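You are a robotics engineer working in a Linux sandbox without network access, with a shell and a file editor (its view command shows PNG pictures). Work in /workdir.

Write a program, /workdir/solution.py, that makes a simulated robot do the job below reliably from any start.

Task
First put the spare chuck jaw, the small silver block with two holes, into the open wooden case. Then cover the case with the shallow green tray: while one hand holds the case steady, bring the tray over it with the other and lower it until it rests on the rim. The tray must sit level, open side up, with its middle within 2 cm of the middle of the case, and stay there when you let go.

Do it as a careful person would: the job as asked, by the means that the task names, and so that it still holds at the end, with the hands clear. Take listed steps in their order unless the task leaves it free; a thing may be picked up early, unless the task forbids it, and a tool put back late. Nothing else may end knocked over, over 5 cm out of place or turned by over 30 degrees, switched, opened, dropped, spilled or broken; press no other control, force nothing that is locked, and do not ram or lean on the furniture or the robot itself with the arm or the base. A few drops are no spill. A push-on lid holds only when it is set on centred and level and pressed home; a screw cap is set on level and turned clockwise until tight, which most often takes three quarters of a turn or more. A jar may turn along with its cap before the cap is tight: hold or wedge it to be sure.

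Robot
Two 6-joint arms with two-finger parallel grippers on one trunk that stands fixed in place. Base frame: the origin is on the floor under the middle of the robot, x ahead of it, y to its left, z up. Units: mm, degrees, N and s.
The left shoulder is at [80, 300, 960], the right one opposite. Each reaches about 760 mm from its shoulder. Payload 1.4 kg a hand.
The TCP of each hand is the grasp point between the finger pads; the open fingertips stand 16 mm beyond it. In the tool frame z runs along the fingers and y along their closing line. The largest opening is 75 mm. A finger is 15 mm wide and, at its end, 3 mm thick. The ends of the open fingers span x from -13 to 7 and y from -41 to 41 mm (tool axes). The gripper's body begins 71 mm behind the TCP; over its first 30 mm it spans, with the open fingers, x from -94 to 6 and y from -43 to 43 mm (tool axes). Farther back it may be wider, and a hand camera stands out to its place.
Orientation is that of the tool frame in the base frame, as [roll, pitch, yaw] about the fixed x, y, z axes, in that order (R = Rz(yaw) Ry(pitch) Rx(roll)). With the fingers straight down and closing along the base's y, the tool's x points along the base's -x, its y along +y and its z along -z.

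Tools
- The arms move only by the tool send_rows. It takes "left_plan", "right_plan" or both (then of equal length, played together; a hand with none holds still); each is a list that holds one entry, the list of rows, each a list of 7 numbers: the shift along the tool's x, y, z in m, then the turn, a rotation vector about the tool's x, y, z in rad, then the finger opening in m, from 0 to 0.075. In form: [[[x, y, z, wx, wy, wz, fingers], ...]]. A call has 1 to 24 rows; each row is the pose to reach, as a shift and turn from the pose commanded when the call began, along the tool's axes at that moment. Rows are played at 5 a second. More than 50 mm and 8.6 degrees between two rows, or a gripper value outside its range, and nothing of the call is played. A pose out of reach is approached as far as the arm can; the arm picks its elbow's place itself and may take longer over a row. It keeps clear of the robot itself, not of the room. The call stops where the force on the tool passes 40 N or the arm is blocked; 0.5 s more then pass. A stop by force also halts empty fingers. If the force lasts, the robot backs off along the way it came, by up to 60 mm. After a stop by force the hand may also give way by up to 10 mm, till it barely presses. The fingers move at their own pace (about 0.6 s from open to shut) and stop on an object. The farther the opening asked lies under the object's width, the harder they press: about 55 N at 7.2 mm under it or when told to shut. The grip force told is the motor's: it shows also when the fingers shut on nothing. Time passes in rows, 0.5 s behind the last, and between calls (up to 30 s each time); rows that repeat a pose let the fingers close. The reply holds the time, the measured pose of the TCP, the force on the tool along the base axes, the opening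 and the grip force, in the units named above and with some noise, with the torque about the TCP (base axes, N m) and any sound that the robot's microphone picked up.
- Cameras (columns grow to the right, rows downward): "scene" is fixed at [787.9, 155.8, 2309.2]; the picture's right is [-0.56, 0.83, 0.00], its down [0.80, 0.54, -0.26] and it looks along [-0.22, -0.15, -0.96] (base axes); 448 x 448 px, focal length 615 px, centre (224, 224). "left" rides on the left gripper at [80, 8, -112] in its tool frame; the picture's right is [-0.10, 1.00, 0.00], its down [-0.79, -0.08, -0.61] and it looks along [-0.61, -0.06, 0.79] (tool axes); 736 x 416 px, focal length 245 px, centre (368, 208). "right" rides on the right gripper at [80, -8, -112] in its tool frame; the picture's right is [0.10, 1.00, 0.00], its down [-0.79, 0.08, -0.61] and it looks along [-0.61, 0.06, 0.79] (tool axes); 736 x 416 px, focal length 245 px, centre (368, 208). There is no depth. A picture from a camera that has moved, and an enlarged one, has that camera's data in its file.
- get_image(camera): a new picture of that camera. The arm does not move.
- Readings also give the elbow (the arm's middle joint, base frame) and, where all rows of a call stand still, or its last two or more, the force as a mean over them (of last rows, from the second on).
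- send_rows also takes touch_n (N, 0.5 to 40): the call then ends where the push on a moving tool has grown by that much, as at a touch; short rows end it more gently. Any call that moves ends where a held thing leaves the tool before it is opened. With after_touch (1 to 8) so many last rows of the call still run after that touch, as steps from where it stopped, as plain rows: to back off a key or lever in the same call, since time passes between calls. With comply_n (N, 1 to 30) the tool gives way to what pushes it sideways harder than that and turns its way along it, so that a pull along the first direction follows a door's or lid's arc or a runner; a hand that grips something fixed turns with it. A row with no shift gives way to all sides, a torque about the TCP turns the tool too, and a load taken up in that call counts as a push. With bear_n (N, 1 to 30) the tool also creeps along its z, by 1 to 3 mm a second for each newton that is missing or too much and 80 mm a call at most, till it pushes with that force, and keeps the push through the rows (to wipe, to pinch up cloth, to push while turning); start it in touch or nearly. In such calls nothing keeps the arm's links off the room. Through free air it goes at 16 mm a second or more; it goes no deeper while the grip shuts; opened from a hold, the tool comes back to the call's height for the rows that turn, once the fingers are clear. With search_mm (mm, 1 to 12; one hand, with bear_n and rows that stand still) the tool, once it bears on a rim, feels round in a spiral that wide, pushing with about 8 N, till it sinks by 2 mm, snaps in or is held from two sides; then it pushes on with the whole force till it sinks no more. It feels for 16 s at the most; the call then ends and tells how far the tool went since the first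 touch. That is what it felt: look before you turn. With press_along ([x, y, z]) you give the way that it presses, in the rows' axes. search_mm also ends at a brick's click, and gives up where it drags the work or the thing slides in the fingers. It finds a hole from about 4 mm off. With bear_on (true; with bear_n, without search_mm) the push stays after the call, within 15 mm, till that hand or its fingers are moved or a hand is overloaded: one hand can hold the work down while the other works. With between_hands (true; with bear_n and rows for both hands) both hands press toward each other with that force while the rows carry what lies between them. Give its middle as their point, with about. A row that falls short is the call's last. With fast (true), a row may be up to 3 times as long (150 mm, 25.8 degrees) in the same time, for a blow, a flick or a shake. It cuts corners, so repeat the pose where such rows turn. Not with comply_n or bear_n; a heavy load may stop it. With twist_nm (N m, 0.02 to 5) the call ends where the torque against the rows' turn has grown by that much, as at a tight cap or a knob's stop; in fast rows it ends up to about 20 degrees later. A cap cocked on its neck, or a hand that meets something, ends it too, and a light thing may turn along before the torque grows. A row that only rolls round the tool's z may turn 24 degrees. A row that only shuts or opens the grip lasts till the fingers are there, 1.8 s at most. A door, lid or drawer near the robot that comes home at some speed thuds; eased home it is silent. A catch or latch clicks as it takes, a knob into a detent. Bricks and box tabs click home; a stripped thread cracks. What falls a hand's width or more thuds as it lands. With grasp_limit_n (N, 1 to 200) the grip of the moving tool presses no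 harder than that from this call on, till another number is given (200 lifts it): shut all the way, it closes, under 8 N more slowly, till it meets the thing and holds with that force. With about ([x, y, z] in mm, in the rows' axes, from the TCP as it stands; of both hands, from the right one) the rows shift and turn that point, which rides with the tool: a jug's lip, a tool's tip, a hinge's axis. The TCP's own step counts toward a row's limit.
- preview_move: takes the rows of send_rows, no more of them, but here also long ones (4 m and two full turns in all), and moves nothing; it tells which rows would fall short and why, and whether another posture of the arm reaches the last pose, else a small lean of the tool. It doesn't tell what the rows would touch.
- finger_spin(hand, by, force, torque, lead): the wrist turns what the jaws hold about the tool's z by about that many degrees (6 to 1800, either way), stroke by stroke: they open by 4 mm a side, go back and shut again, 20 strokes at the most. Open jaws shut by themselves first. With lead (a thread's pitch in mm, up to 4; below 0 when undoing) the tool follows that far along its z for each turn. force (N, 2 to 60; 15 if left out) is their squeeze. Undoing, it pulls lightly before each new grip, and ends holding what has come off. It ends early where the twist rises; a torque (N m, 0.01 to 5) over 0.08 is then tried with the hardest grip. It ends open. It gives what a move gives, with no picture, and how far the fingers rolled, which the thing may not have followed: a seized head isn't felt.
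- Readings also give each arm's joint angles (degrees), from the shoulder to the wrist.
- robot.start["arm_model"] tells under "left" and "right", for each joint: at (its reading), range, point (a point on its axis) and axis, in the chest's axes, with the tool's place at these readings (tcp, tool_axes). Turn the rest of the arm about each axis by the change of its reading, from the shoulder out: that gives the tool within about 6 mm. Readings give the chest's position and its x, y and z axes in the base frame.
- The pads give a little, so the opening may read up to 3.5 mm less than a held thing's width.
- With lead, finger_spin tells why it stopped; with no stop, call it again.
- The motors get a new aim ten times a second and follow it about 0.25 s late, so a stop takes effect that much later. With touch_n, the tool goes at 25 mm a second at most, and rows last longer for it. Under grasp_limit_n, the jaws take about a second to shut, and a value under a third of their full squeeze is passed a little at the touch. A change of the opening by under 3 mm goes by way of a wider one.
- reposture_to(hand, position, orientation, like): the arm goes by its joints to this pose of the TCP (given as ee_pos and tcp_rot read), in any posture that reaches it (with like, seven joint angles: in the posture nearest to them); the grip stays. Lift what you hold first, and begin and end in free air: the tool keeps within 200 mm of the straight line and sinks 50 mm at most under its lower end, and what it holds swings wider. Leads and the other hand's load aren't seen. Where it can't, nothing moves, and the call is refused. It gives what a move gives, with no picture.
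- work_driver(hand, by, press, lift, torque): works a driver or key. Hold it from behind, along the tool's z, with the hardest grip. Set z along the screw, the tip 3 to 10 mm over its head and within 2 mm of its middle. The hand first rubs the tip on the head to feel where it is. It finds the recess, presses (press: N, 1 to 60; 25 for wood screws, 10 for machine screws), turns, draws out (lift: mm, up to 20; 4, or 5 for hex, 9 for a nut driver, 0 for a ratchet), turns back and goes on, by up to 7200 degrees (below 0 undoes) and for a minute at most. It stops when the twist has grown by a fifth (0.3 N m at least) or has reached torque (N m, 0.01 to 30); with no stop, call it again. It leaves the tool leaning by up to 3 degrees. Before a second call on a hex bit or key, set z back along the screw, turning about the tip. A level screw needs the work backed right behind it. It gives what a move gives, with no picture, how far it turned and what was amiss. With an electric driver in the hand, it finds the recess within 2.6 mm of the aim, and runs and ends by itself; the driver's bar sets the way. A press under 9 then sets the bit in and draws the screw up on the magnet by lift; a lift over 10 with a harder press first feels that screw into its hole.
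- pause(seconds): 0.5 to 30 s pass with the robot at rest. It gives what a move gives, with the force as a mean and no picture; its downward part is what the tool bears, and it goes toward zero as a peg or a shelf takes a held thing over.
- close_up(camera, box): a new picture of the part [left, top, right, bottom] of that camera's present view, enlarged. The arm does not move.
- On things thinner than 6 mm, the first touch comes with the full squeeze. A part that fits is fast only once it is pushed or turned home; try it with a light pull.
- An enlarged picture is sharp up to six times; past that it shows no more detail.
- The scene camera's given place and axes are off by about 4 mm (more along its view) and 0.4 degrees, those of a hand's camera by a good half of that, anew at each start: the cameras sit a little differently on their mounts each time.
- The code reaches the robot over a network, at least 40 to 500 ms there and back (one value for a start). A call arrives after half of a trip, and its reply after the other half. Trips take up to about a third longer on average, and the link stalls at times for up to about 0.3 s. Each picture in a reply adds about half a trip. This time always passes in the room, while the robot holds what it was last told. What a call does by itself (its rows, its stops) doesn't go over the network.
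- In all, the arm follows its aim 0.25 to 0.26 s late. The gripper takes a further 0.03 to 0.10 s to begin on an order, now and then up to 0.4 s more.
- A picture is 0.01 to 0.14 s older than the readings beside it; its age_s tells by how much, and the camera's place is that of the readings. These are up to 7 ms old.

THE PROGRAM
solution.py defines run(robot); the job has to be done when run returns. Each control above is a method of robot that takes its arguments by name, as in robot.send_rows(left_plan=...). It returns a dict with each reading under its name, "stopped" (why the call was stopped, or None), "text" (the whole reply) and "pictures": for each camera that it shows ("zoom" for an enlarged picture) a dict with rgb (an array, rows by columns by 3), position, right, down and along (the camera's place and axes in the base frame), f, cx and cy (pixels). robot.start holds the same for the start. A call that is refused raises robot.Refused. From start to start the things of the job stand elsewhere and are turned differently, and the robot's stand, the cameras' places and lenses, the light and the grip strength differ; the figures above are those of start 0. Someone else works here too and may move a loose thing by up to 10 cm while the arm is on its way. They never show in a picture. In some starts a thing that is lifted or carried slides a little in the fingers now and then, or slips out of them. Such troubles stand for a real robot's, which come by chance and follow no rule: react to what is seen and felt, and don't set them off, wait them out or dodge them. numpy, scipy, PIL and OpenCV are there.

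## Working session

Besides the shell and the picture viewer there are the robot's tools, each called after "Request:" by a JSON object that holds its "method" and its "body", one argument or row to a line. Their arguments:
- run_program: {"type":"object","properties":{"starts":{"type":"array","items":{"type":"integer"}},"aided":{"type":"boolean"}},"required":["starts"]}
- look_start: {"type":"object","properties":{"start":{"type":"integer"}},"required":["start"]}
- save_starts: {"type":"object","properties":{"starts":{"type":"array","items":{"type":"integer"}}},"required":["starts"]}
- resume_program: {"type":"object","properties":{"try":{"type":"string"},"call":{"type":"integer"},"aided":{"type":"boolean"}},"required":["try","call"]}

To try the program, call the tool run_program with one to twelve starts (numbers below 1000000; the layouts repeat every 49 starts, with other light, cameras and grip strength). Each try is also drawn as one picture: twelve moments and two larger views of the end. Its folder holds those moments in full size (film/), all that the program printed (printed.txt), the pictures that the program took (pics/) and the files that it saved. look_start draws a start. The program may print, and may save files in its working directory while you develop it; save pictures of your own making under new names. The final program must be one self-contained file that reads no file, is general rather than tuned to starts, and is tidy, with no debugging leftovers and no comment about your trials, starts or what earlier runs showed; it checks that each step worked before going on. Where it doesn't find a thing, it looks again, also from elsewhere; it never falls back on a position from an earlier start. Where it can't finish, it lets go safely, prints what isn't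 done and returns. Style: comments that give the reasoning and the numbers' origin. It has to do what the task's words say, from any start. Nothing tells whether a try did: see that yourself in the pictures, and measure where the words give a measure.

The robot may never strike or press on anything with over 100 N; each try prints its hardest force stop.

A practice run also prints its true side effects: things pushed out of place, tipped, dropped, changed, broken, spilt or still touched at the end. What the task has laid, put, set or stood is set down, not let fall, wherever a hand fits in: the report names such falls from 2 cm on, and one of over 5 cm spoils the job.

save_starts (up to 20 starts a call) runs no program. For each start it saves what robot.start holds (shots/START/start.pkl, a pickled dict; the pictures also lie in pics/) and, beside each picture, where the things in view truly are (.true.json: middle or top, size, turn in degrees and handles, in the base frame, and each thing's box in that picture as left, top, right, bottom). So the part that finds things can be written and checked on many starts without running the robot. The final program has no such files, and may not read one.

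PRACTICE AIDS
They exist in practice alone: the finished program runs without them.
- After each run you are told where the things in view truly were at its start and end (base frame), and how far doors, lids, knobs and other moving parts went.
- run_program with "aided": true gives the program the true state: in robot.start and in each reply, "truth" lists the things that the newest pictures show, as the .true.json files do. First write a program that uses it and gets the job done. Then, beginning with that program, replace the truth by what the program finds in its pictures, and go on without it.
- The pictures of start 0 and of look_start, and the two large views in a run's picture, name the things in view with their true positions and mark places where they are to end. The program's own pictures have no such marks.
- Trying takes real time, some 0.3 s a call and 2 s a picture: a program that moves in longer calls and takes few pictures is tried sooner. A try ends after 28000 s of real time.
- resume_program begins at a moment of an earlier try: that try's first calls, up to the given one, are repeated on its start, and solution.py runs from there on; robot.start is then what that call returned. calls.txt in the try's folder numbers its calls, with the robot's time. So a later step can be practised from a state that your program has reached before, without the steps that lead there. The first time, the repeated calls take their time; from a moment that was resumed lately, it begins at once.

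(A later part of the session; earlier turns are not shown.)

View /workdir/runs/015_start36/film.png

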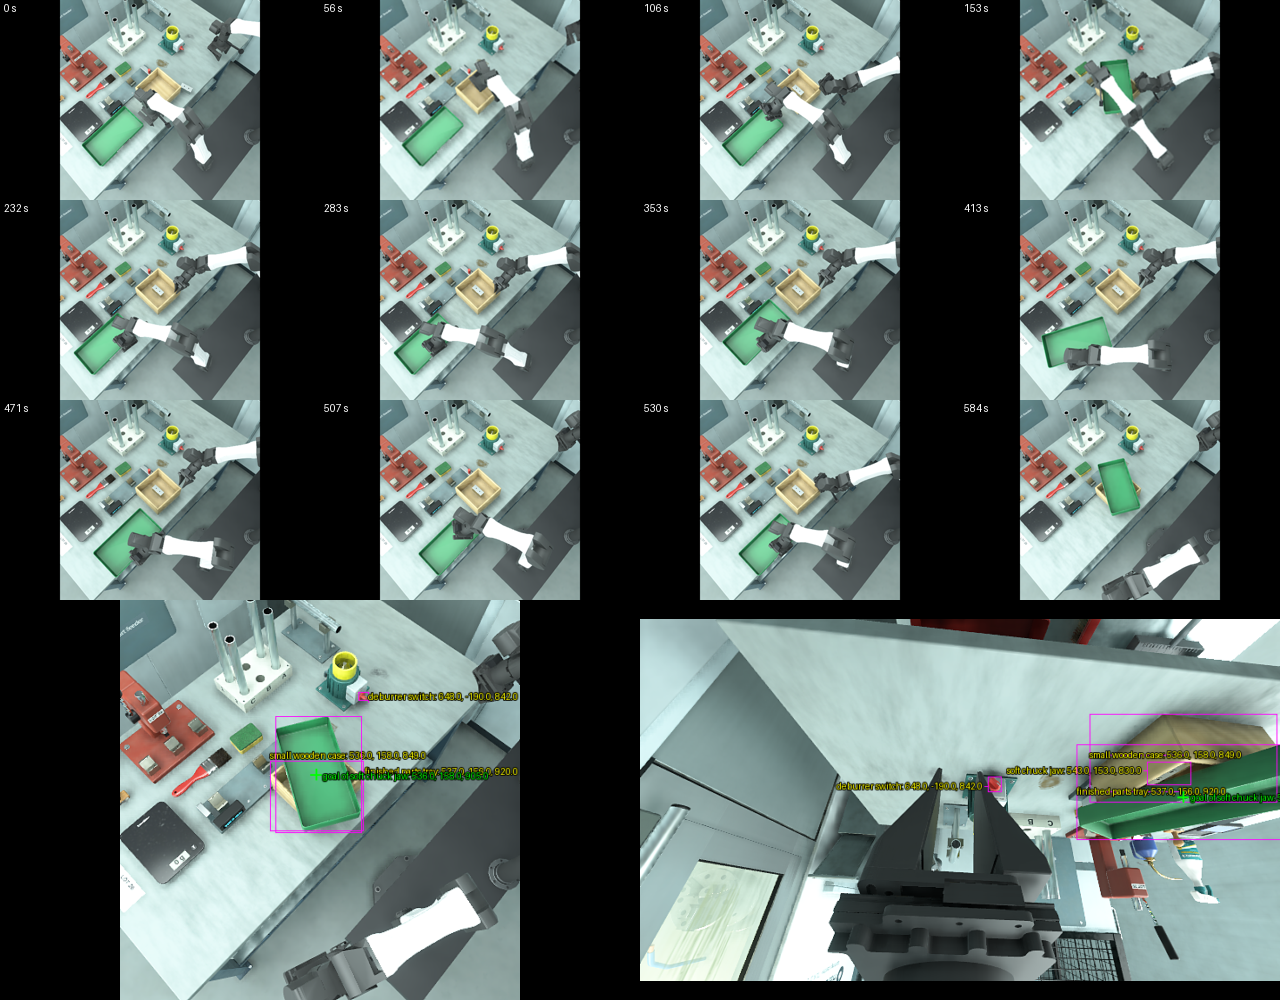

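```bash
cd /workdir && wc -l src/*.py && cat src/f_job.py
```

```text
  279 src/a_geom.py
  395 src/b_vision.py
  301 src/c_plan.py
   53 src/d_calib.py
  251 src/e_hand.py
  464 src/f_job.py
 1743 total


# ---------------------------------------------------------------- the job

# Until the machines are found: nothing on the bench's front half is higher than the case.
UNKNOWN_ROOM = [RIM_LEVEL, ROBOT_BEAM, Block(standing((1560, 0), 0), (2000, 3000), 1300),
                Block(standing((300, -850), 0), (1200, 400), 1500)]
JAW_LOW, JAW_HIGH = np.array([230.0, -540.0]), np.array([760.0, 360.0])     # where the jaw is looked for
JAW_LIES = (JAW, JAW[[0, 2, 1]], JAW[[2, 1, 0]])    # its size upright or upside down, on a side, on an end
CENTRED = 14.0         # of the 20 mm allowed between the middles, the rest is kept for the error of measuring
ROUNDS = 18            # of a look and a step; three are enough when nothing goes wrong


def footprint(T, size, more=30.0):
    """Points all over a thing and a little round it."""
    return apply(T, combinations(*(np.linspace(-half - more, half + more, 6) for half in size[:2] / 2), (0, size[2])))


class Job:
    def __init__(self, robot):
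        self.robot = robot
        self.troubles = (Setback, robot.Refused, ValueError)
        readings = dict(robot.start)
        self.hands = self.left, self.right = Hand(robot, "left", readings), Hand(robot, "right", readings)
        self.first_picture = robot.start["pictures"]["scene"]
        self.white = {name: View(picture).grey() for name, picture in robot.start["pictures"].items()}
        self.machines = None
        self.at = {}            # poses of what stands free, as the scene camera has them
        self.home = {}          # where the jaw and the tray were first taken from
        self.sizes = {"jaw": JAW, "case": CASE, "tray": TRAY}
        self.jaw_handled = self.jaw_in = self.tray_laid = False

    def other(self, hand):
        return self.left if hand is self.right else self.right

    def blocks(self, *without):
        things = [solid(T, self.sizes[name]) for name, T in self.at.items() if name not in without]
        return (self.machines or UNKNOWN_ROOM) + things

    # ---- going about

    def travel(self, hand, T):
        """Take a hand to T, crossing above the case's rim. The case may no longer be where it was seen,
        so it is looked at again before the hand goes any lower."""
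        hand.aim, blocks = T, self.blocks()
        hand.rise(blocks)
        top = hand.overhead(T, blocks)
        hand.cross(top, blocks + [RIM_LEVEL], self.other(hand))
        if top is not T:
            hand.settle(top, 8)
            self.check("case")
            hand.move(T)

    def look_at(self, hand, point, like=None):
        """Take a hand's camera to where the things round a point show well: in a posture near that
        of the pose `like`, or else looking down steeply."""
        towards = np.degrees(np.arctan2(*(point - hand.base)[1::-1]))
        choices = combinations(towards + np.arange(-75, 76, 25), (10, 22, 34, 46), (300, 340))
        # The fingers hide least of what lies a little beyond their tips, 14 degrees off their direction.
        poses = np.array([pose(point, tool(yaw, lean)) @ pose(distance * np.array([0.25, 0, -0.97]) - [80, 0, -112])
                          for yaw, lean, distance in choices])
        balls, other = hand.balls(poses), self.other(hand)
        merit = grade(reach(hand, poses), clearance(balls, self.blocks()) / 55, clearance(balls, [RIM_LEVEL]) / OVER_RIM,
                      between(balls, other.balls(other.T)) / 90) * hand.trust(poses)
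        cost = 3 * choices[:, 1] if like is None else np.linalg.norm(hand.joints(poses) - hand.joints(like), axis=1)
        self.travel(hand, poses[np.argmax(merit * np.exp(-cost / 600))])

    def park(self, points):
        """Fold the arms to where they hide the least of these points from the scene camera."""
        for hand in self.hands:
            # A load is kept over the bench. Staying put is only a choice for a hand that is folded already.
            least_x = bench_edge(self.machines) + 40 - hand.base[0] if hand.load else -np.inf
            poses = [hand.T] * bool(gap(hand.T, pose(hand.base))[0] < 300)
            for swing in hand.side * np.array([45, 20, 70, 0, 88, -20]):
                radius = np.clip(least_x / np.cos(np.radians(swing)), 250, 800)
                poses.append(pose(hand.base + turn(UP, swing) @ [radius, 0, 80], tool(swing, 25)))
            poses, in_view = np.array(poses), []
            for T in poses:
                view = View(self.first_picture)
                view.hide(hand, T, 75, 15)
                in_view.append(view.covers(points) + 0.1 - gap(T, hand.T)[0] / 20000)
            merit = grade(reach(hand, poses), clearance(hand.balls(poses), self.blocks()) / 40) * hand.trust(poses)
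            best = poses[np.argmax(merit * in_view)]
            if gap(best, hand.T)[0] > 20:
                self.travel(hand, best)

    def lift(self, hand, name, T):
        self.home.setdefault(name, self.at.pop(name))
        hand.lift(self.sizes[name], T)

    def put_down(self, hand, spot=None):
        """Stand a hand's load on the bench: at this spot, or else near where it came from."""
        name, size, held = "tray" if hand.carries(TRAY) else "jaw", hand.load.size, inv(hand.load.pose)
        if spot is None:
            merit, spot = plan_spot(hand, held, size, self.home[name], self.blocks())
            if merit <= 0:
                raise Setback(f"there is no room to put the {name} down")
        self.travel(hand, raised(spot @ held, LIFT))
        hand.way_out = hand.aim
        if hand.set_down(spot @ held) > 25:
            raise hand.failure(f"could not lower the {name} to the bench")
        self.at[name], hand.way_out = spot, backed(hand.T, STAND_OFF)
        hand.release(loose_opening(size))

    # ---- looking

    def prepare(self, view, own=None):
        """Set a picture's white and mark the arms in it. A hand is where its own camera expects it."""
        view.white = self.white[own.name if own else "scene"]
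        for hand in self.hands:
            view.hide(hand, hand.T, hand.width, 2 if hand is own else 8 if hand.calibration.sightings else 14)
            if hand.load and not hand.carries(TRAY):
                view.paint(apply(hand.carried, corners(hand.load.size)), 6, view.hidden)
        return view

    def scene_view(self, points=None):
        """A picture of the scene camera, enlarged to these points if any are given."""
        if points is None:
            return self.prepare(View(self.robot.get_image(camera="scene")["pictures"]["scene"]))
        whole = View(self.first_picture)
        pixels = whole.project(points)[0]
        side = int(np.clip(np.ptp(pixels, axis=0).max(), whole.size.min() / 6, whole.size.min()))
        corner = np.clip((pixels.max(0) + pixels.min(0) - side) / 2, 0, whole.size - side).astype(int)
        box = [int(v) for v in (*corner, *(corner + side))]
        return self.prepare(View(self.robot.close_up(camera="scene", box=box)["pictures"]["zoom"]))

    def hand_view(self, hand):
        view = View(self.robot.get_image(camera=hand.name)["pictures"][hand.name])
        view.T = hand.T @ inv(hand.read) @ view.T
        return self.prepare(view, hand)

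    def check(self, name):
        """Make sure that the case or the tray is still in its place, as far as the scene camera sees it."""
        T, view = self.at[name], self.scene_view()
        if name == "case":
            view = view.without_tray()
        fit = fit_from_afar(view, name, T, 14)
        stirred = fit.seen > 100 and gap(fit.T, T)[0] > 12
        # A shift by 35 mm leaves 0.7 of a shape's overlap with itself.
        if stirred or (view.covers(footprint(T, self.sizes[name], 0)) > 0.3 and overlap(view, name, T) < 0.7):
            raise Setback(f"the {name} has been moved")

    def sight(self, hand, name):
        """Check the case or the tray, then learn from how it shows in a hand's camera where that hand is.
        Of a tray that lies aslant the scene camera knows too little; then it is the hand that places it."""
        self.check(name)
        T, view = self.at[name], self.hand_view(hand)
        aslant = tilt(T) > 1
        wide = aslant or not hand.calibration.sightings
        sigma, scope, limits = ([15] * 3 + [5] * 3, 56, (40, 12)) if wide else ([8, 8, 6, 2, 2, 2], 40, (22, 6))
        fit = fit_outline(view, name, T, sigma, hand.T[:3, 3], scope)
        too_far = np.greater(gap(T @ inv(fit.T) @ hand.T, hand.T), limits).any()
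        if too_far or fit.share < 0.55 or fit.seen < 120 or overlap(view, name, fit.T) < 0.72:
            hand.calibration = Calibration(hand)      # the fault may lie in what it has learnt
            raise hand.failure(f"does not see the {name} where it should be")
        if aslant:
            self.at[name] = fit.T
        else:
            hand.calibration.learn(hand.read, fit)

    def calibrate(self, hand, name, like=None):
        self.look_at(hand, apply(self.at[name], self.sizes[name][2] / 2 * UP), like)
        self.sight(hand, name)

    # ---- finding the things; each finder notes the pose and tells whether it found one

    def find_case(self, view):
        """With the tray on it little of the case shows, so it is first looked for closely where it was."""
        def accept(view, fit):
            found = fit is not None and fit.share > 0.6 and fit.seen > 150 and overlap(view, "case", fit.T) > 0.7
            if found:
                self.at["case"] = standing(fit.T[:2, 3], heading(fit.T))
            return found

        if "tray" in self.home:
            close = self.scene_view(footprint(self.at["case"], CASE)).without_tray()
            if accept(close, fit_from_afar(close, "case", self.at["case"])):
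                return True
        view = view.without_tray()
        return accept(view, search_box(view, "case"))

    def find_tray(self, view):
        """The tray stands on the bench, lies on the rim or leans in between. Seen from above, its place depends on
        its height, so the height is sought at which it would indeed rest on what is under it."""
        for z in (RIM, BENCH, (BENCH + RIM) / 2) if "tray" in self.home else (BENCH,):
            if (fit := search_box(view, "tray", z)) is None:
                continue
            T = resting(fit.T, self.blocks("tray", "jaw"))
            if abs(T[2, 3] - z) < CASE[2] / 4 + 1:
                fit = fit_from_afar(self.scene_view(footprint(T, TRAY, 40)), "tray", T)
                if fit.share > 0.6:
                    self.at["tray"] = resting(fit.T, self.blocks("tray", "jaw"))
                    return True
        return False

    def find_jaw(self, view, low=JAW_LOW, high=JAW_HIGH, enlarge=True):
        """Search a picture for the jaw; finds in a whole picture of the scene camera are tried in an enlarged one.
        Its sockets are a sure sign, but once it has been handled it may have fallen over."""
        finds = []
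        for size, marked in [(JAW, True)] + [(size, False) for size in JAW_LIES if self.jaw_handled]:
            for score, T in search_jaw(view, low, high, size, marked):
                if score < 0.2 or clearance(as_balls(raised(T, 10)[None, :3, 3], 5), self.blocks()) < 0:
                    continue
                if enlarge:
                    close = self.scene_view(footprint(T, size, 60))
                    score, T = (search_jaw(close, T[:2, 3] - 25, T[:2, 3] + 25, size, marked, 1.0) or [(0, T)])[0]
                if score > 0.45:
                    finds.append((score, T, size))
            if finds and marked:
                break
        if finds:
            _, self.at["jaw"], self.sizes["jaw"] = max(finds, key=lambda find: find[0])
        return bool(finds)

    def find_jaw_in_case(self, view):
        """The jaw's smallest face has 1280 mm2; half of that is taken as a sign of it."""
        self.jaw_in = self.jaw_handled and foreign_area(view, self.at["case"]) > 640
        return self.jaw_in

    def find_jaw_by_hand(self):
        """The scene camera cannot see behind the case's walls, nor silver against the same grey: look from nearby."""
        hand = self.right
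        self.calibrate(hand, "case")
        if self.find_jaw_in_case(self.hand_view(hand)):
            return True
        for xy in combinations((570.0, 400.0), (-340, -120, 100)):
            self.look_at(hand, np.append(xy, BENCH))
            if self.find_jaw(self.hand_view(hand), xy - 150, xy + 150, enlarge=False):
                return True
        return False

    def first_missing(self, view):
        """Find the things in a picture of the scene camera; gives the name of the first that does not show."""
        if self.machines is None:
            if (axis := search_machines(view)) is None:
                return "deburrer"
            self.machines = machine_blocks(axis)
        if not self.find_case(view):
            return "case"
        if not self.find_tray(view):
            return "tray"
        if self.jaw_in or self.left.load or self.right.load:
            return None
        self.at.pop("jaw", None)
        return None if self.find_jaw_in_case(view) or self.find_jaw(view) else "jaw"

    def survey(self):
        """Find all that is needed, with the arms out of the way; if anything is missed, with them elsewhere."""
        bench = combinations(np.linspace(280, 700, 8), np.linspace(-420, 680, 18), [BENCH + JAW[2]])
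        points = np.vstack([bench] + [footprint(T, self.sizes[name]) for name, T in self.at.items()])
        for _ in range(3):
            self.park(points)
            view = self.scene_view()
            if (missing := self.first_missing(view)) is None:
                return
            points = points[view.sample(view.hidden, view.project(points)[0]) > 0]
            if len(points) == 0:
                break
        if missing != "jaw" or not self.find_jaw_by_hand():
            raise Setback(f"the {missing} was not found")

    # ---- the jaw

    def sight_jaw(self, hand):
        """Find the jaw in the picture of a hand that is about to take it. That tells where the hand is, too."""
        jaw, size, before = self.at["jaw"], self.sizes["jaw"], hand.T
        score, seen = fit_jaw(self.hand_view(hand), jaw, size)
        # The jaw's own edges score 0.6 and more, chance edges up to 0.45.
        if score < 0.5 or gap(seen, jaw)[0] > 30:
            raise hand.failure("does not see the jaw where it was")
        middle = size[2] / 2 * UP
        hand.calibration.learn(hand.read, point_fit(apply(jaw, middle), apply(seen, middle), before[:3, 3]))
        seen = hand.T @ inv(before) @ seen
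        return standing(seen[:2, 3], heading(seen))

    def take_jaw(self):
        """Pick the jaw up. If the case needs another grasp than its place allows, stand it elsewhere for that."""
        size = self.sizes["jaw"]
        while True:
            merit, hand, grasp, opening, spot = plan_jaw(self.hands, self.at["jaw"], size, self.at["case"],
                                                         self.blocks("jaw", "case"))
            if merit <= 0:
                raise Setback("no hand can get at the jaw")
            if hand.calibration.sightings:
                break
            # What this teaches about the arm changes what it can reach, so the plan is made again.
            self.calibrate(hand, "case", self.at["jaw"] @ grasp)
        hand.opening = opening
        self.travel(hand, backed(self.at["jaw"] @ grasp, STAND_OFF))
        self.check("case")
        jaw = self.sight_jaw(hand)
        self.jaw_handled = True
        hand.grasp(jaw @ grasp, size[1])
        self.lift(hand, "jaw", hand.T @ inv(squared(inv(jaw) @ hand.T)))
        if spot is not None:
            self.put_down(hand, spot)

    def place_jaw(self, hand):
        """Stand the jaw on the case's floor. The next survey looks that it is there."""
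        size, held = hand.load.size, inv(hand.load.pose)
        merit, place = plan_jaw_place(hand, held, size, self.at["case"], self.blocks("case"))
        if merit <= 0:
            self.put_down(hand)
            raise Setback("the case cannot be reached with this grasp")
        above = over_rim(place @ held)
        self.travel(hand, above)
        self.sight(hand, "case")
        hand.settle(above, 6)
        hand.way_out = above
        # The jaw may have slid down in the fingers by up to 20 mm.
        if not -20 < hand.set_down(place @ held) < 25:
            raise hand.failure("did not feel the jaw come to rest on the case's floor")
        hand.release(size[1] + 2 * JAW_LOOSE)

    def put_jaw_in(self):
        if "jaw" in self.at:
            self.take_jaw()
        for hand in self.hands:
            if hand.load:
                self.place_jaw(hand)

    # ---- the tray

    def take_tray(self, grasp):
        hand = self.left
        self.travel(hand, backed(self.at["tray"] @ grasp, STAND_OFF))
        self.sight(hand, "tray")
        hand.grasp(self.at["tray"] @ grasp, TRAY_WALL)
        self.lift(hand, "tray", self.at["tray"])
        self.measure_tray_in_hand(grasp)

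    def measure_tray_in_hand(self, grasp):
        """The tray droops and may slide between the pads; the hand's camera tells how it lies now.
        A plan's margins allow for a change of 15 mm and 12 degrees; after more it is better taken anew."""
        hand = self.left
        fit = fit_outline(self.hand_view(hand), "tray", hand.carried, [6] * 6, hand.T[:3, 3], 56)
        if fit.share < 0.6:
            raise Setback("the tray does not show in the hand as it should")
        hand.load = hand.load._replace(pose=inv(hand.T) @ fit.T)
        if np.greater(gap(inv(hand.load.pose), grasp), (15, 12)).any():
            raise Setback("the tray has slid in the fingers")

    def tray_error(self):
        """How far to the side the scene camera has the carried tray from where the hand thinks it is."""
        tray = self.left.carried
        fit = fit_from_afar(self.scene_view(footprint(tray, TRAY, 40)), "tray", tray)
        return (fit.T - tray)[:3, 3] * (fit.share > 0.6 and fit.seen > 150)

    def move_tray(self, plan):
        """Stand the tray on the bench: off the case after a failed try, or turned for a better grasp."""
        if plan.merit <= 0:
            raise Setback("the left hand cannot get at the tray")
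        self.left.opening = TRAY_OPEN
        self.calibrate(self.left, "tray", self.at["tray"] @ plan.grasp)
        self.take_tray(plan.grasp)
        self.put_down(self.left, plan.goal)

    def lay_tray(self, grasp, goal):
        """Bring the tray over the case and lower it until it rests on the rim, level and in the middle."""
        hand = self.left
        # The holding hand's body overhangs the tray's place, so the tray comes down a little to the other side.
        away = goal[:3, 1] * np.sign(goal[:3, 1] @ (goal[:3, 3] - self.right.T[:3, 3]))
        self.travel(hand, shifted(goal, OVER_RIM * UP + 20 * away) @ inv(hand.load.pose))
        goal = shifted(goal, 3 * away)
        for _ in range(3):
            self.measure_tray_in_hand(grasp)
            T = shifted(goal, -self.tray_error()) @ inv(hand.load.pose)
            hand.way_out = raised(T, OVER_RIM)
            hand.settle(raised(T, 18), 4)
            height = hand.set_down(T)
            self.measure_tray_in_hand(grasp)
            miss = np.linalg.norm(((hand.carried - goal)[:3, 3] + self.tray_error())[:2])
            if abs(height) < 14 and miss < 8 and tilt(hand.carried) < 5:
                self.at["tray"], self.tray_laid, hand.way_out = goal, True, backed(hand.T, STAND_OFF)
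                return
            hand.move(raised(hand.T, OVER_RIM))
        raise hand.failure("did not get the tray to rest in the middle of the rim")

    def plan_cover(self):
        plan = plan_cover(self.left, self.right, self.at["tray"], self.at["case"], self.machines)
        if plan.merit <= 0:
            raise Setback("the hands cannot reach both the case and the tray")
        return plan

    def cover_case(self):
        left, right, case = self.left, self.right, self.at["case"]
        left.opening, right.opening = TRAY_OPEN, CASE_OPEN
        plan = self.plan_cover()
        if plan.hold is not None:
            if not right.calibration.sightings:
                self.calibrate(right, "case", case @ plan.hold)
            self.calibrate(left, "case", plan.goal @ plan.grasp)
            self.calibrate(left, "tray", self.at["tray"] @ plan.grasp)
            plan = self.plan_cover()      # again, with the errors of the arms known
        if plan.hold is None:
            self.move_tray(plan)
            return
        self.travel(right, backed(case @ plan.hold, STAND_OFF))
        self.sight(right, "case")
        # A hard pinch would tip the case to suit the fingers; 20 N on two pads is well over its weight.
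        right.grasp(case @ plan.hold, CASE_WALL, force=20)
        self.take_tray(plan.grasp)
        self.lay_tray(plan.grasp, plan.goal)
        left.release(TRAY_OPEN)
        right.release(CASE_LOOSE)

    # ---- the whole

    def get_clear(self):
        """After a setback the hands let go and leave close quarters. The jaw may stay in hand, the tray not."""
        for hand in self.hands:
            if hand.opening == 0 and not hand.load:
                hand.release(hand.width + 14)
            hand.back_out()
        if self.left.carries(TRAY):
            self.find_case(self.scene_view())
            self.put_down(self.left)

    def next_step(self):
        """Look, and do what is next. True when nothing is left to do."""
        self.get_clear()
        self.survey()
        tray = self.at["tray"]
        offset = np.linalg.norm((tray - self.at["case"])[:2, 3])
        if self.tray_laid and offset < CENTRED:
            print(f"Done: the jaw is in the case and the tray rests on the rim, {offset:.0f} mm from the middle.")
            return True
        self.tray_laid = False
        if not self.jaw_in:
            self.put_jaw_in()
        elif tray[2, 3] > BENCH + 20:
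            self.move_tray(plan_tray_move(self.left, tray, self.home.get("tray", tray), self.blocks("tray")))
        else:
            self.cover_case()
        return False

    def give_up(self):
        """Stand down what the hands hold, on the bench or else on whatever is under it, and say what is not done."""
        for hand in self.hands:
            with contextlib.suppress(*self.troubles):
                self.get_clear()
                if hand.load:
                    self.put_down(hand)
            with contextlib.suppress(*self.troubles):
                if hand.load:
                    hand.set_down(raised(hand.T, BENCH - hand.carried[2, 3]))
                    hand.way_out = backed(hand.T, STAND_OFF)
                    hand.release(hand.width + 14)
                hand.rise(self.blocks())
        if not self.jaw_in:
            print("Not done: the jaw is not in the case, and the case is not covered.")
        else:
            print("Not done: the jaw is in the case, but the tray was not seen to rest in the middle of the rim.")


def run(robot):
    job = Job(robot)
    for _ in range(ROUNDS):
        try:
            if job.next_step():
                return
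        except job.troubles as setback:
            print(f"Setback: {setback}.")
    job.give_up()
```

```bash
cd /workdir && cat src/e_hand.py && cat lg.sh
```

```text
# ---------------------------------------------------------------- moving a hand

class Setback(Exception):
    """A step did not work out. The hands let go safely and the job goes on from a new look."""


# The most that a row moves, in mm and degrees; rows are played at five a second.
BRISK, STEADY, GENTLE = (36.0, 7.0), (20.0, 4.5), (5.0, 2.0)
KEEP_OFF = 28.0        # clearance wanted on the way: the arm trails its aim and cuts corners

# What a hand carries: its size, its pose in the tool frame, and the opening when it was taken up.
Load = collections.namedtuple("Load", "size pose width")


def paced(curve, pace):
    """Poses along curve(0 ... 1), evenly spaced for the pace but for a soft start and end."""
    knots = np.linspace(0, 1, 13)
    poses = [curve(t) for t in knots]
    rows = np.cumsum([0] + [max(np.array(gap(a, b)) / pace) + 1e-6 for a, b in zip(poses, poses[1:])])
    steps = np.ones(int(rows[-1] * 1.05 + 2))
    steps[[0, -1]] = 0.5
    return np.array([curve(t) for t in np.interp(np.cumsum(steps) / steps.sum() * rows[-1], rows, knots)])


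def straight(A, B, pace):
    return paced(lambda t: blend(A, B, t), pace)


def joint_ways(arm, A, B, pace):
    """Ways from A to B along which the joints move evenly, so that they are in reach throughout: directly,
    then by way of postures with the arm lifted and drawn in more and more. A way is a list of legs."""
    a, b = arm.joints(A), arm.joints(B)
    lifts = [np.array([0, -up, bend, 0, 0, 0]) for up, bend in
             ((0, 0), (7, 0), (12, 10), (14, 0), (22, 12), (20, 24), (24, 0), (34, 24))]

    @functools.lru_cache(None)
    def leg(start, end):
        return paced(lambda t: arm.tool_pose((1 - t) * np.array(start) + t * np.array(end)), pace)

    for i, j in sorted(itertools.product(range(len(lifts)), repeat=2), key=lambda ij: sum(ij) + max(ij)):
        stops = [tuple(q) for q in (a, a + lifts[i], b + lifts[j], b)]
        yield [leg(start, end) for start, end in zip(stops, stops[1:]) if start != end]


def level_ways(arm, A, B, pace):
    """Ways from A to B that keep a load level. The wrist swings round the shoulder: evenly, then in arcs that
    rise or bend in or out, and with the load's turn made early or late."""
    ends = np.array([apply(T, WRIST_CENTRE) - arm.base for T in (A, B)])
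    swings, radii = np.degrees(np.arctan2(ends[:, 1], ends[:, 0])), np.hypot(ends[:, 0], ends[:, 1])
    # The load turns the way round that the wrist's roll can follow, which may be the long way.
    R, change = B[:3, :3] @ A[:3, :3].T, arm.joints(B) - arm.joints(A)
    degrees = np.degrees(np.arctan2(R[1, 0] - R[0, 1], R[0, 0] + R[1, 1]))
    degrees += 360 * round((change[0] - change[5] - degrees) / 360)
    unturned = pose(B[:3, 3], turn(UP, -degrees) @ B[:3, :3])

    def curve(bend, early, rise, t):
        arc = 4 * t * (1 - t)
        R = turn(UP, degrees * (t + early * arc / 4)) @ blend(A, unturned, t)[:3, :3]
        wrist = turn(UP, swings @ (1 - t, t)) @ [radii @ (1 - t, t) + bend * arc, 0, ends[:, 2] @ (1 - t, t) + rise * arc]
        return pose(arm.base + wrist - R @ WRIST_CENTRE, R)

    for shape in itertools.product((0, -50, 50, -100, -150), (0, 0.9, -0.9), (10, 50, 110)):
        yield [paced(functools.partial(curve, *shape), pace)]


class Hand(Arm):
    """One arm of the robot. Poses given to it and by it are true ones, as far as its calibration knows."""

    def __init__(self, robot, name, readings):
        super().__init__(name)
        self.robot, self.readings = robot, readings
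        self.calibration = Calibration(self)
        self.opening = 75.0     # as ordered
        self.load = None
        self.aim = self.T       # the pose that it last set out for
        self.way_out = None     # while it is in close quarters: a pose in the clear, straight from here

    @property
    def read(self):
        R = Rotation.from_euler("xyz", self.readings[self.name + "_tcp_rot"], degrees=True).as_matrix()
        return pose(self.readings[self.name + "_ee_pos"], R)

    @property
    def T(self):
        return self.calibration.true(self.read)

    @property
    def width(self):
        return max(0.0, float(self.readings[self.name + "_grip_width"]))

    @property
    def carried(self):
        """The load's pose."""
        return self.T @ self.load.pose

    def carries(self, size):
        return self.load is not None and self.load.size is size

    def balls(self, T):
        """Arm, hand and load with the hand at T."""
        body = self.body(T, max(self.width, self.opening))
        return np.concatenate([body, placed(T @ self.load.pose, box_balls(self.load.size))], -2) if self.load else body

    def failure(self, what):
        """A Setback that lies with this hand's pose, so the next plan will rather have another."""
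        self.doubts.append(self.aim)
        return Setback(f"the {self.name} hand {what}")

    def play(self, poses, **options):
        """Go through poses; tells why the robot stopped, if it did. Rows count from where the hand was told
        to be, which it trails by some mm. Counting them from the reading makes up for that."""
        reads = [self.read] + [self.calibration.reading(T) for T in poses]
        for k in range(0, len(poses), 24):
            steps = [inv(reads[k]) @ read for read in reads[k + 1:k + 25]]
            rows = [[*(S[:3, 3] / 1000), *np.radians(rotvec(S[:3, :3])), self.opening / 1000] for S in steps]
            reply = self.robot.send_rows(**{self.name + "_plan": [np.round(rows, 5).tolist()]}, **options)
            self.readings.update(reply)
            if self.load and self.width < 0.5 * self.load.width:
                # What has fallen may lie round the fingers, so they leave straight up.
                self.load, self.way_out = None, raised(self.T if self.way_out is None else self.way_out, STAND_OFF)
                raise Setback(f"what the {self.name} hand carried has slipped out")
            if reply["stopped"]:
                return reply["stopped"]
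        return None

    def follow(self, poses):
        if stopped := self.play(poses):
            raise self.failure(f"was stopped ({stopped})")

    def move(self, T):
        self.follow(straight(self.T, T, STEADY))

    def settle(self, T, within):
        """Take out what friction and sag leave of a move."""
        for _ in range(4):
            distance, angle = gap(self.T, T)
            if distance < within and angle < within / 2:
                break
            self.move(T)

    def fingers(self, opening, **options):
        self.opening = opening
        self.play([self.T], **options)

    def overhead(self, T, blocks):
        """The pose above T at which hand and load would pass over the case; drawn in, if the arm is too short."""
        balls = self.balls(T)
        rise = RIM + OVER_RIM - (balls[:, 2] - balls[:, 3]).min()
        if rise < OVER_RIM / 2:
            return T
        backs = np.array([0, 25, 50, 80, 120])
        tops = np.array([shifted(T, rise * UP + back * self.inward(T)) for back in backs])
        free = clearance(self.balls(np.linspace(T, tops, 7)[1:]), blocks).min(0)
        merit = grade(reach(self, tops), free / np.clip(clearance(balls, blocks), 5, KEEP_OFF)) - backs / 1000
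        return tops[merit.argmax()]

    def rise(self, blocks):
        """Get out from among the things."""
        here = self.T
        if (top := self.overhead(here, blocks)) is not here:
            self.move(top)

    def cross(self, T, blocks, other):
        """Go to T by the first way that keeps off the blocks and the other arm, or else by the best."""
        start, neighbour = self.T, other.balls(other.T)
        pace = STEADY if self.load or gap(start, T)[0] < 120 else BRISK
        ways = joint_ways(self, start, T, pace)
        if self.carries(TRAY):
            ways = itertools.chain(level_ways(self, start, T, pace), ways)

        def margins(poses):
            balls = self.balls(poses)
            spaces = [block.distance(balls).min(-1) for block in blocks]
            spaces.append(between(self.body(poses, self.width), neighbour) - 15)
            if self.load:
                spaces.append(box_distance(poses @ self.load.pose, self.load.size, neighbour))
            return np.stack(spaces + [self.slack(poses) / GOOD_SLACK * KEEP_OFF * 1.5], -1)

        ends = np.array([start, T])
        at_ends = margins(ends)
        least, best = KEEP_OFF - 8, None
        for legs in ways:
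            poses = np.concatenate(legs or [ends])
            # Close to an end no more can be asked for than there is at that end.
            from_ends = np.linalg.norm(poses[:, None, :3, 3] - ends[:, :3, 3], axis=-1)
            wanted = np.minimum((at_ends + 0.15 * from_ends[..., None] - 5).min(1), KEEP_OFF)
            lack = (wanted - margins(poses)).max()
            if lack < least - 2:
                least, best = lack, legs
            if least < 3:
                break
        if best is None:
            raise self.failure("found no free way")
        for leg in best:
            self.follow(leg)

    def approach(self, T):
        """Go to T slowly, in steps that each aim back at the straight line; tells how many mm short of T
        something resisted. Friction hides a light touch in the force, but the soft arm (about 0.5 N a mm)
        shows it by falling behind. Getting under way against friction takes up to 20 mm by itself."""
        way = unit(T[:3, 3] - self.T[:3, 3])
        left = (T[:3, 3] - self.T[:3, 3]) @ way
        behind, wound, limit = 0.0, 0.0, 28.0
        while left > 3 and behind < limit:
            step = min(left, 12.0)
            stopped = self.play(straight(self.T, shifted(T, (step - left) * way), GENTLE), touch_n=20)
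            before, left = left, (T[:3, 3] - self.T[:3, 3]) @ way
            missed = step - (before - left)
            if missed < 0.3 * step:
                behind, wound, limit = 0.0, 0.0, 15.0
            else:
                behind, wound = behind + missed, 0.0 if stopped else wound + missed
        if left > 3 and wound:
            # Take the push back, or the hand would spring forward as it opens.
            self.play(straight(self.T, shifted(self.T, -0.8 * wound * way), STEADY))
        return left

    def grasp(self, T, width, force=200):
        """Come from the stand-off to T and shut the fingers on something this wide."""
        self.way_out = backed(T, STAND_OFF)
        self.settle(self.way_out, 6)
        if self.approach(T) > 8:
            raise self.failure("met something on its way in")
        self.settle(T, 3.5)
        self.fingers(0.0, grasp_limit_n=force)
        # The pads give, so the opening may read up to 3.5 mm less than the width.
        if not max(1.0, width - 4.5) < self.width < width + 3:
            raise self.failure(f"shut to {self.width:.0f} mm instead of {width:.0f}")

    def lift(self, size, T):
        """Take up the thing at pose T that the fingers have shut on."""
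        self.load, self.way_out = Load(size, inv(self.T) @ T, self.width), None
        self.move(raised(self.T, LIFT))

    def set_down(self, T):
        """Lower the load, which should come to rest with the hand at T. Tells how far above T it did."""
        return self.approach(raised(T, -28)) - 28

    def back_out(self):
        """Leave close quarters by the way out, slowly at first."""
        if self.way_out is not None:
            way_out, self.way_out = self.way_out, None
            self.approach(blend(self.T, way_out, 30 / max(gap(self.T, way_out)[0], 30)))
            self.move(way_out)

    def release(self, opening):
        self.load = None
        self.fingers(min(opening, 75.0))
        self.back_out()
#!/bin/bash
# lg.sh run [m]: the log without routine lines (m: with moves)
f=/workdir/runs/$1/log.txt
if [ "$2" = m ]; then cat $f; else grep -v '^    t' $f; fi | grep -v 'prepare v[0-9]* *\(left\|right\)\? *$' | grep -v 'afar check\|overlap check\|search_box\|accept\|overlap sight\|find_tray\|find_case' | cut -c1-${W:-165}
```

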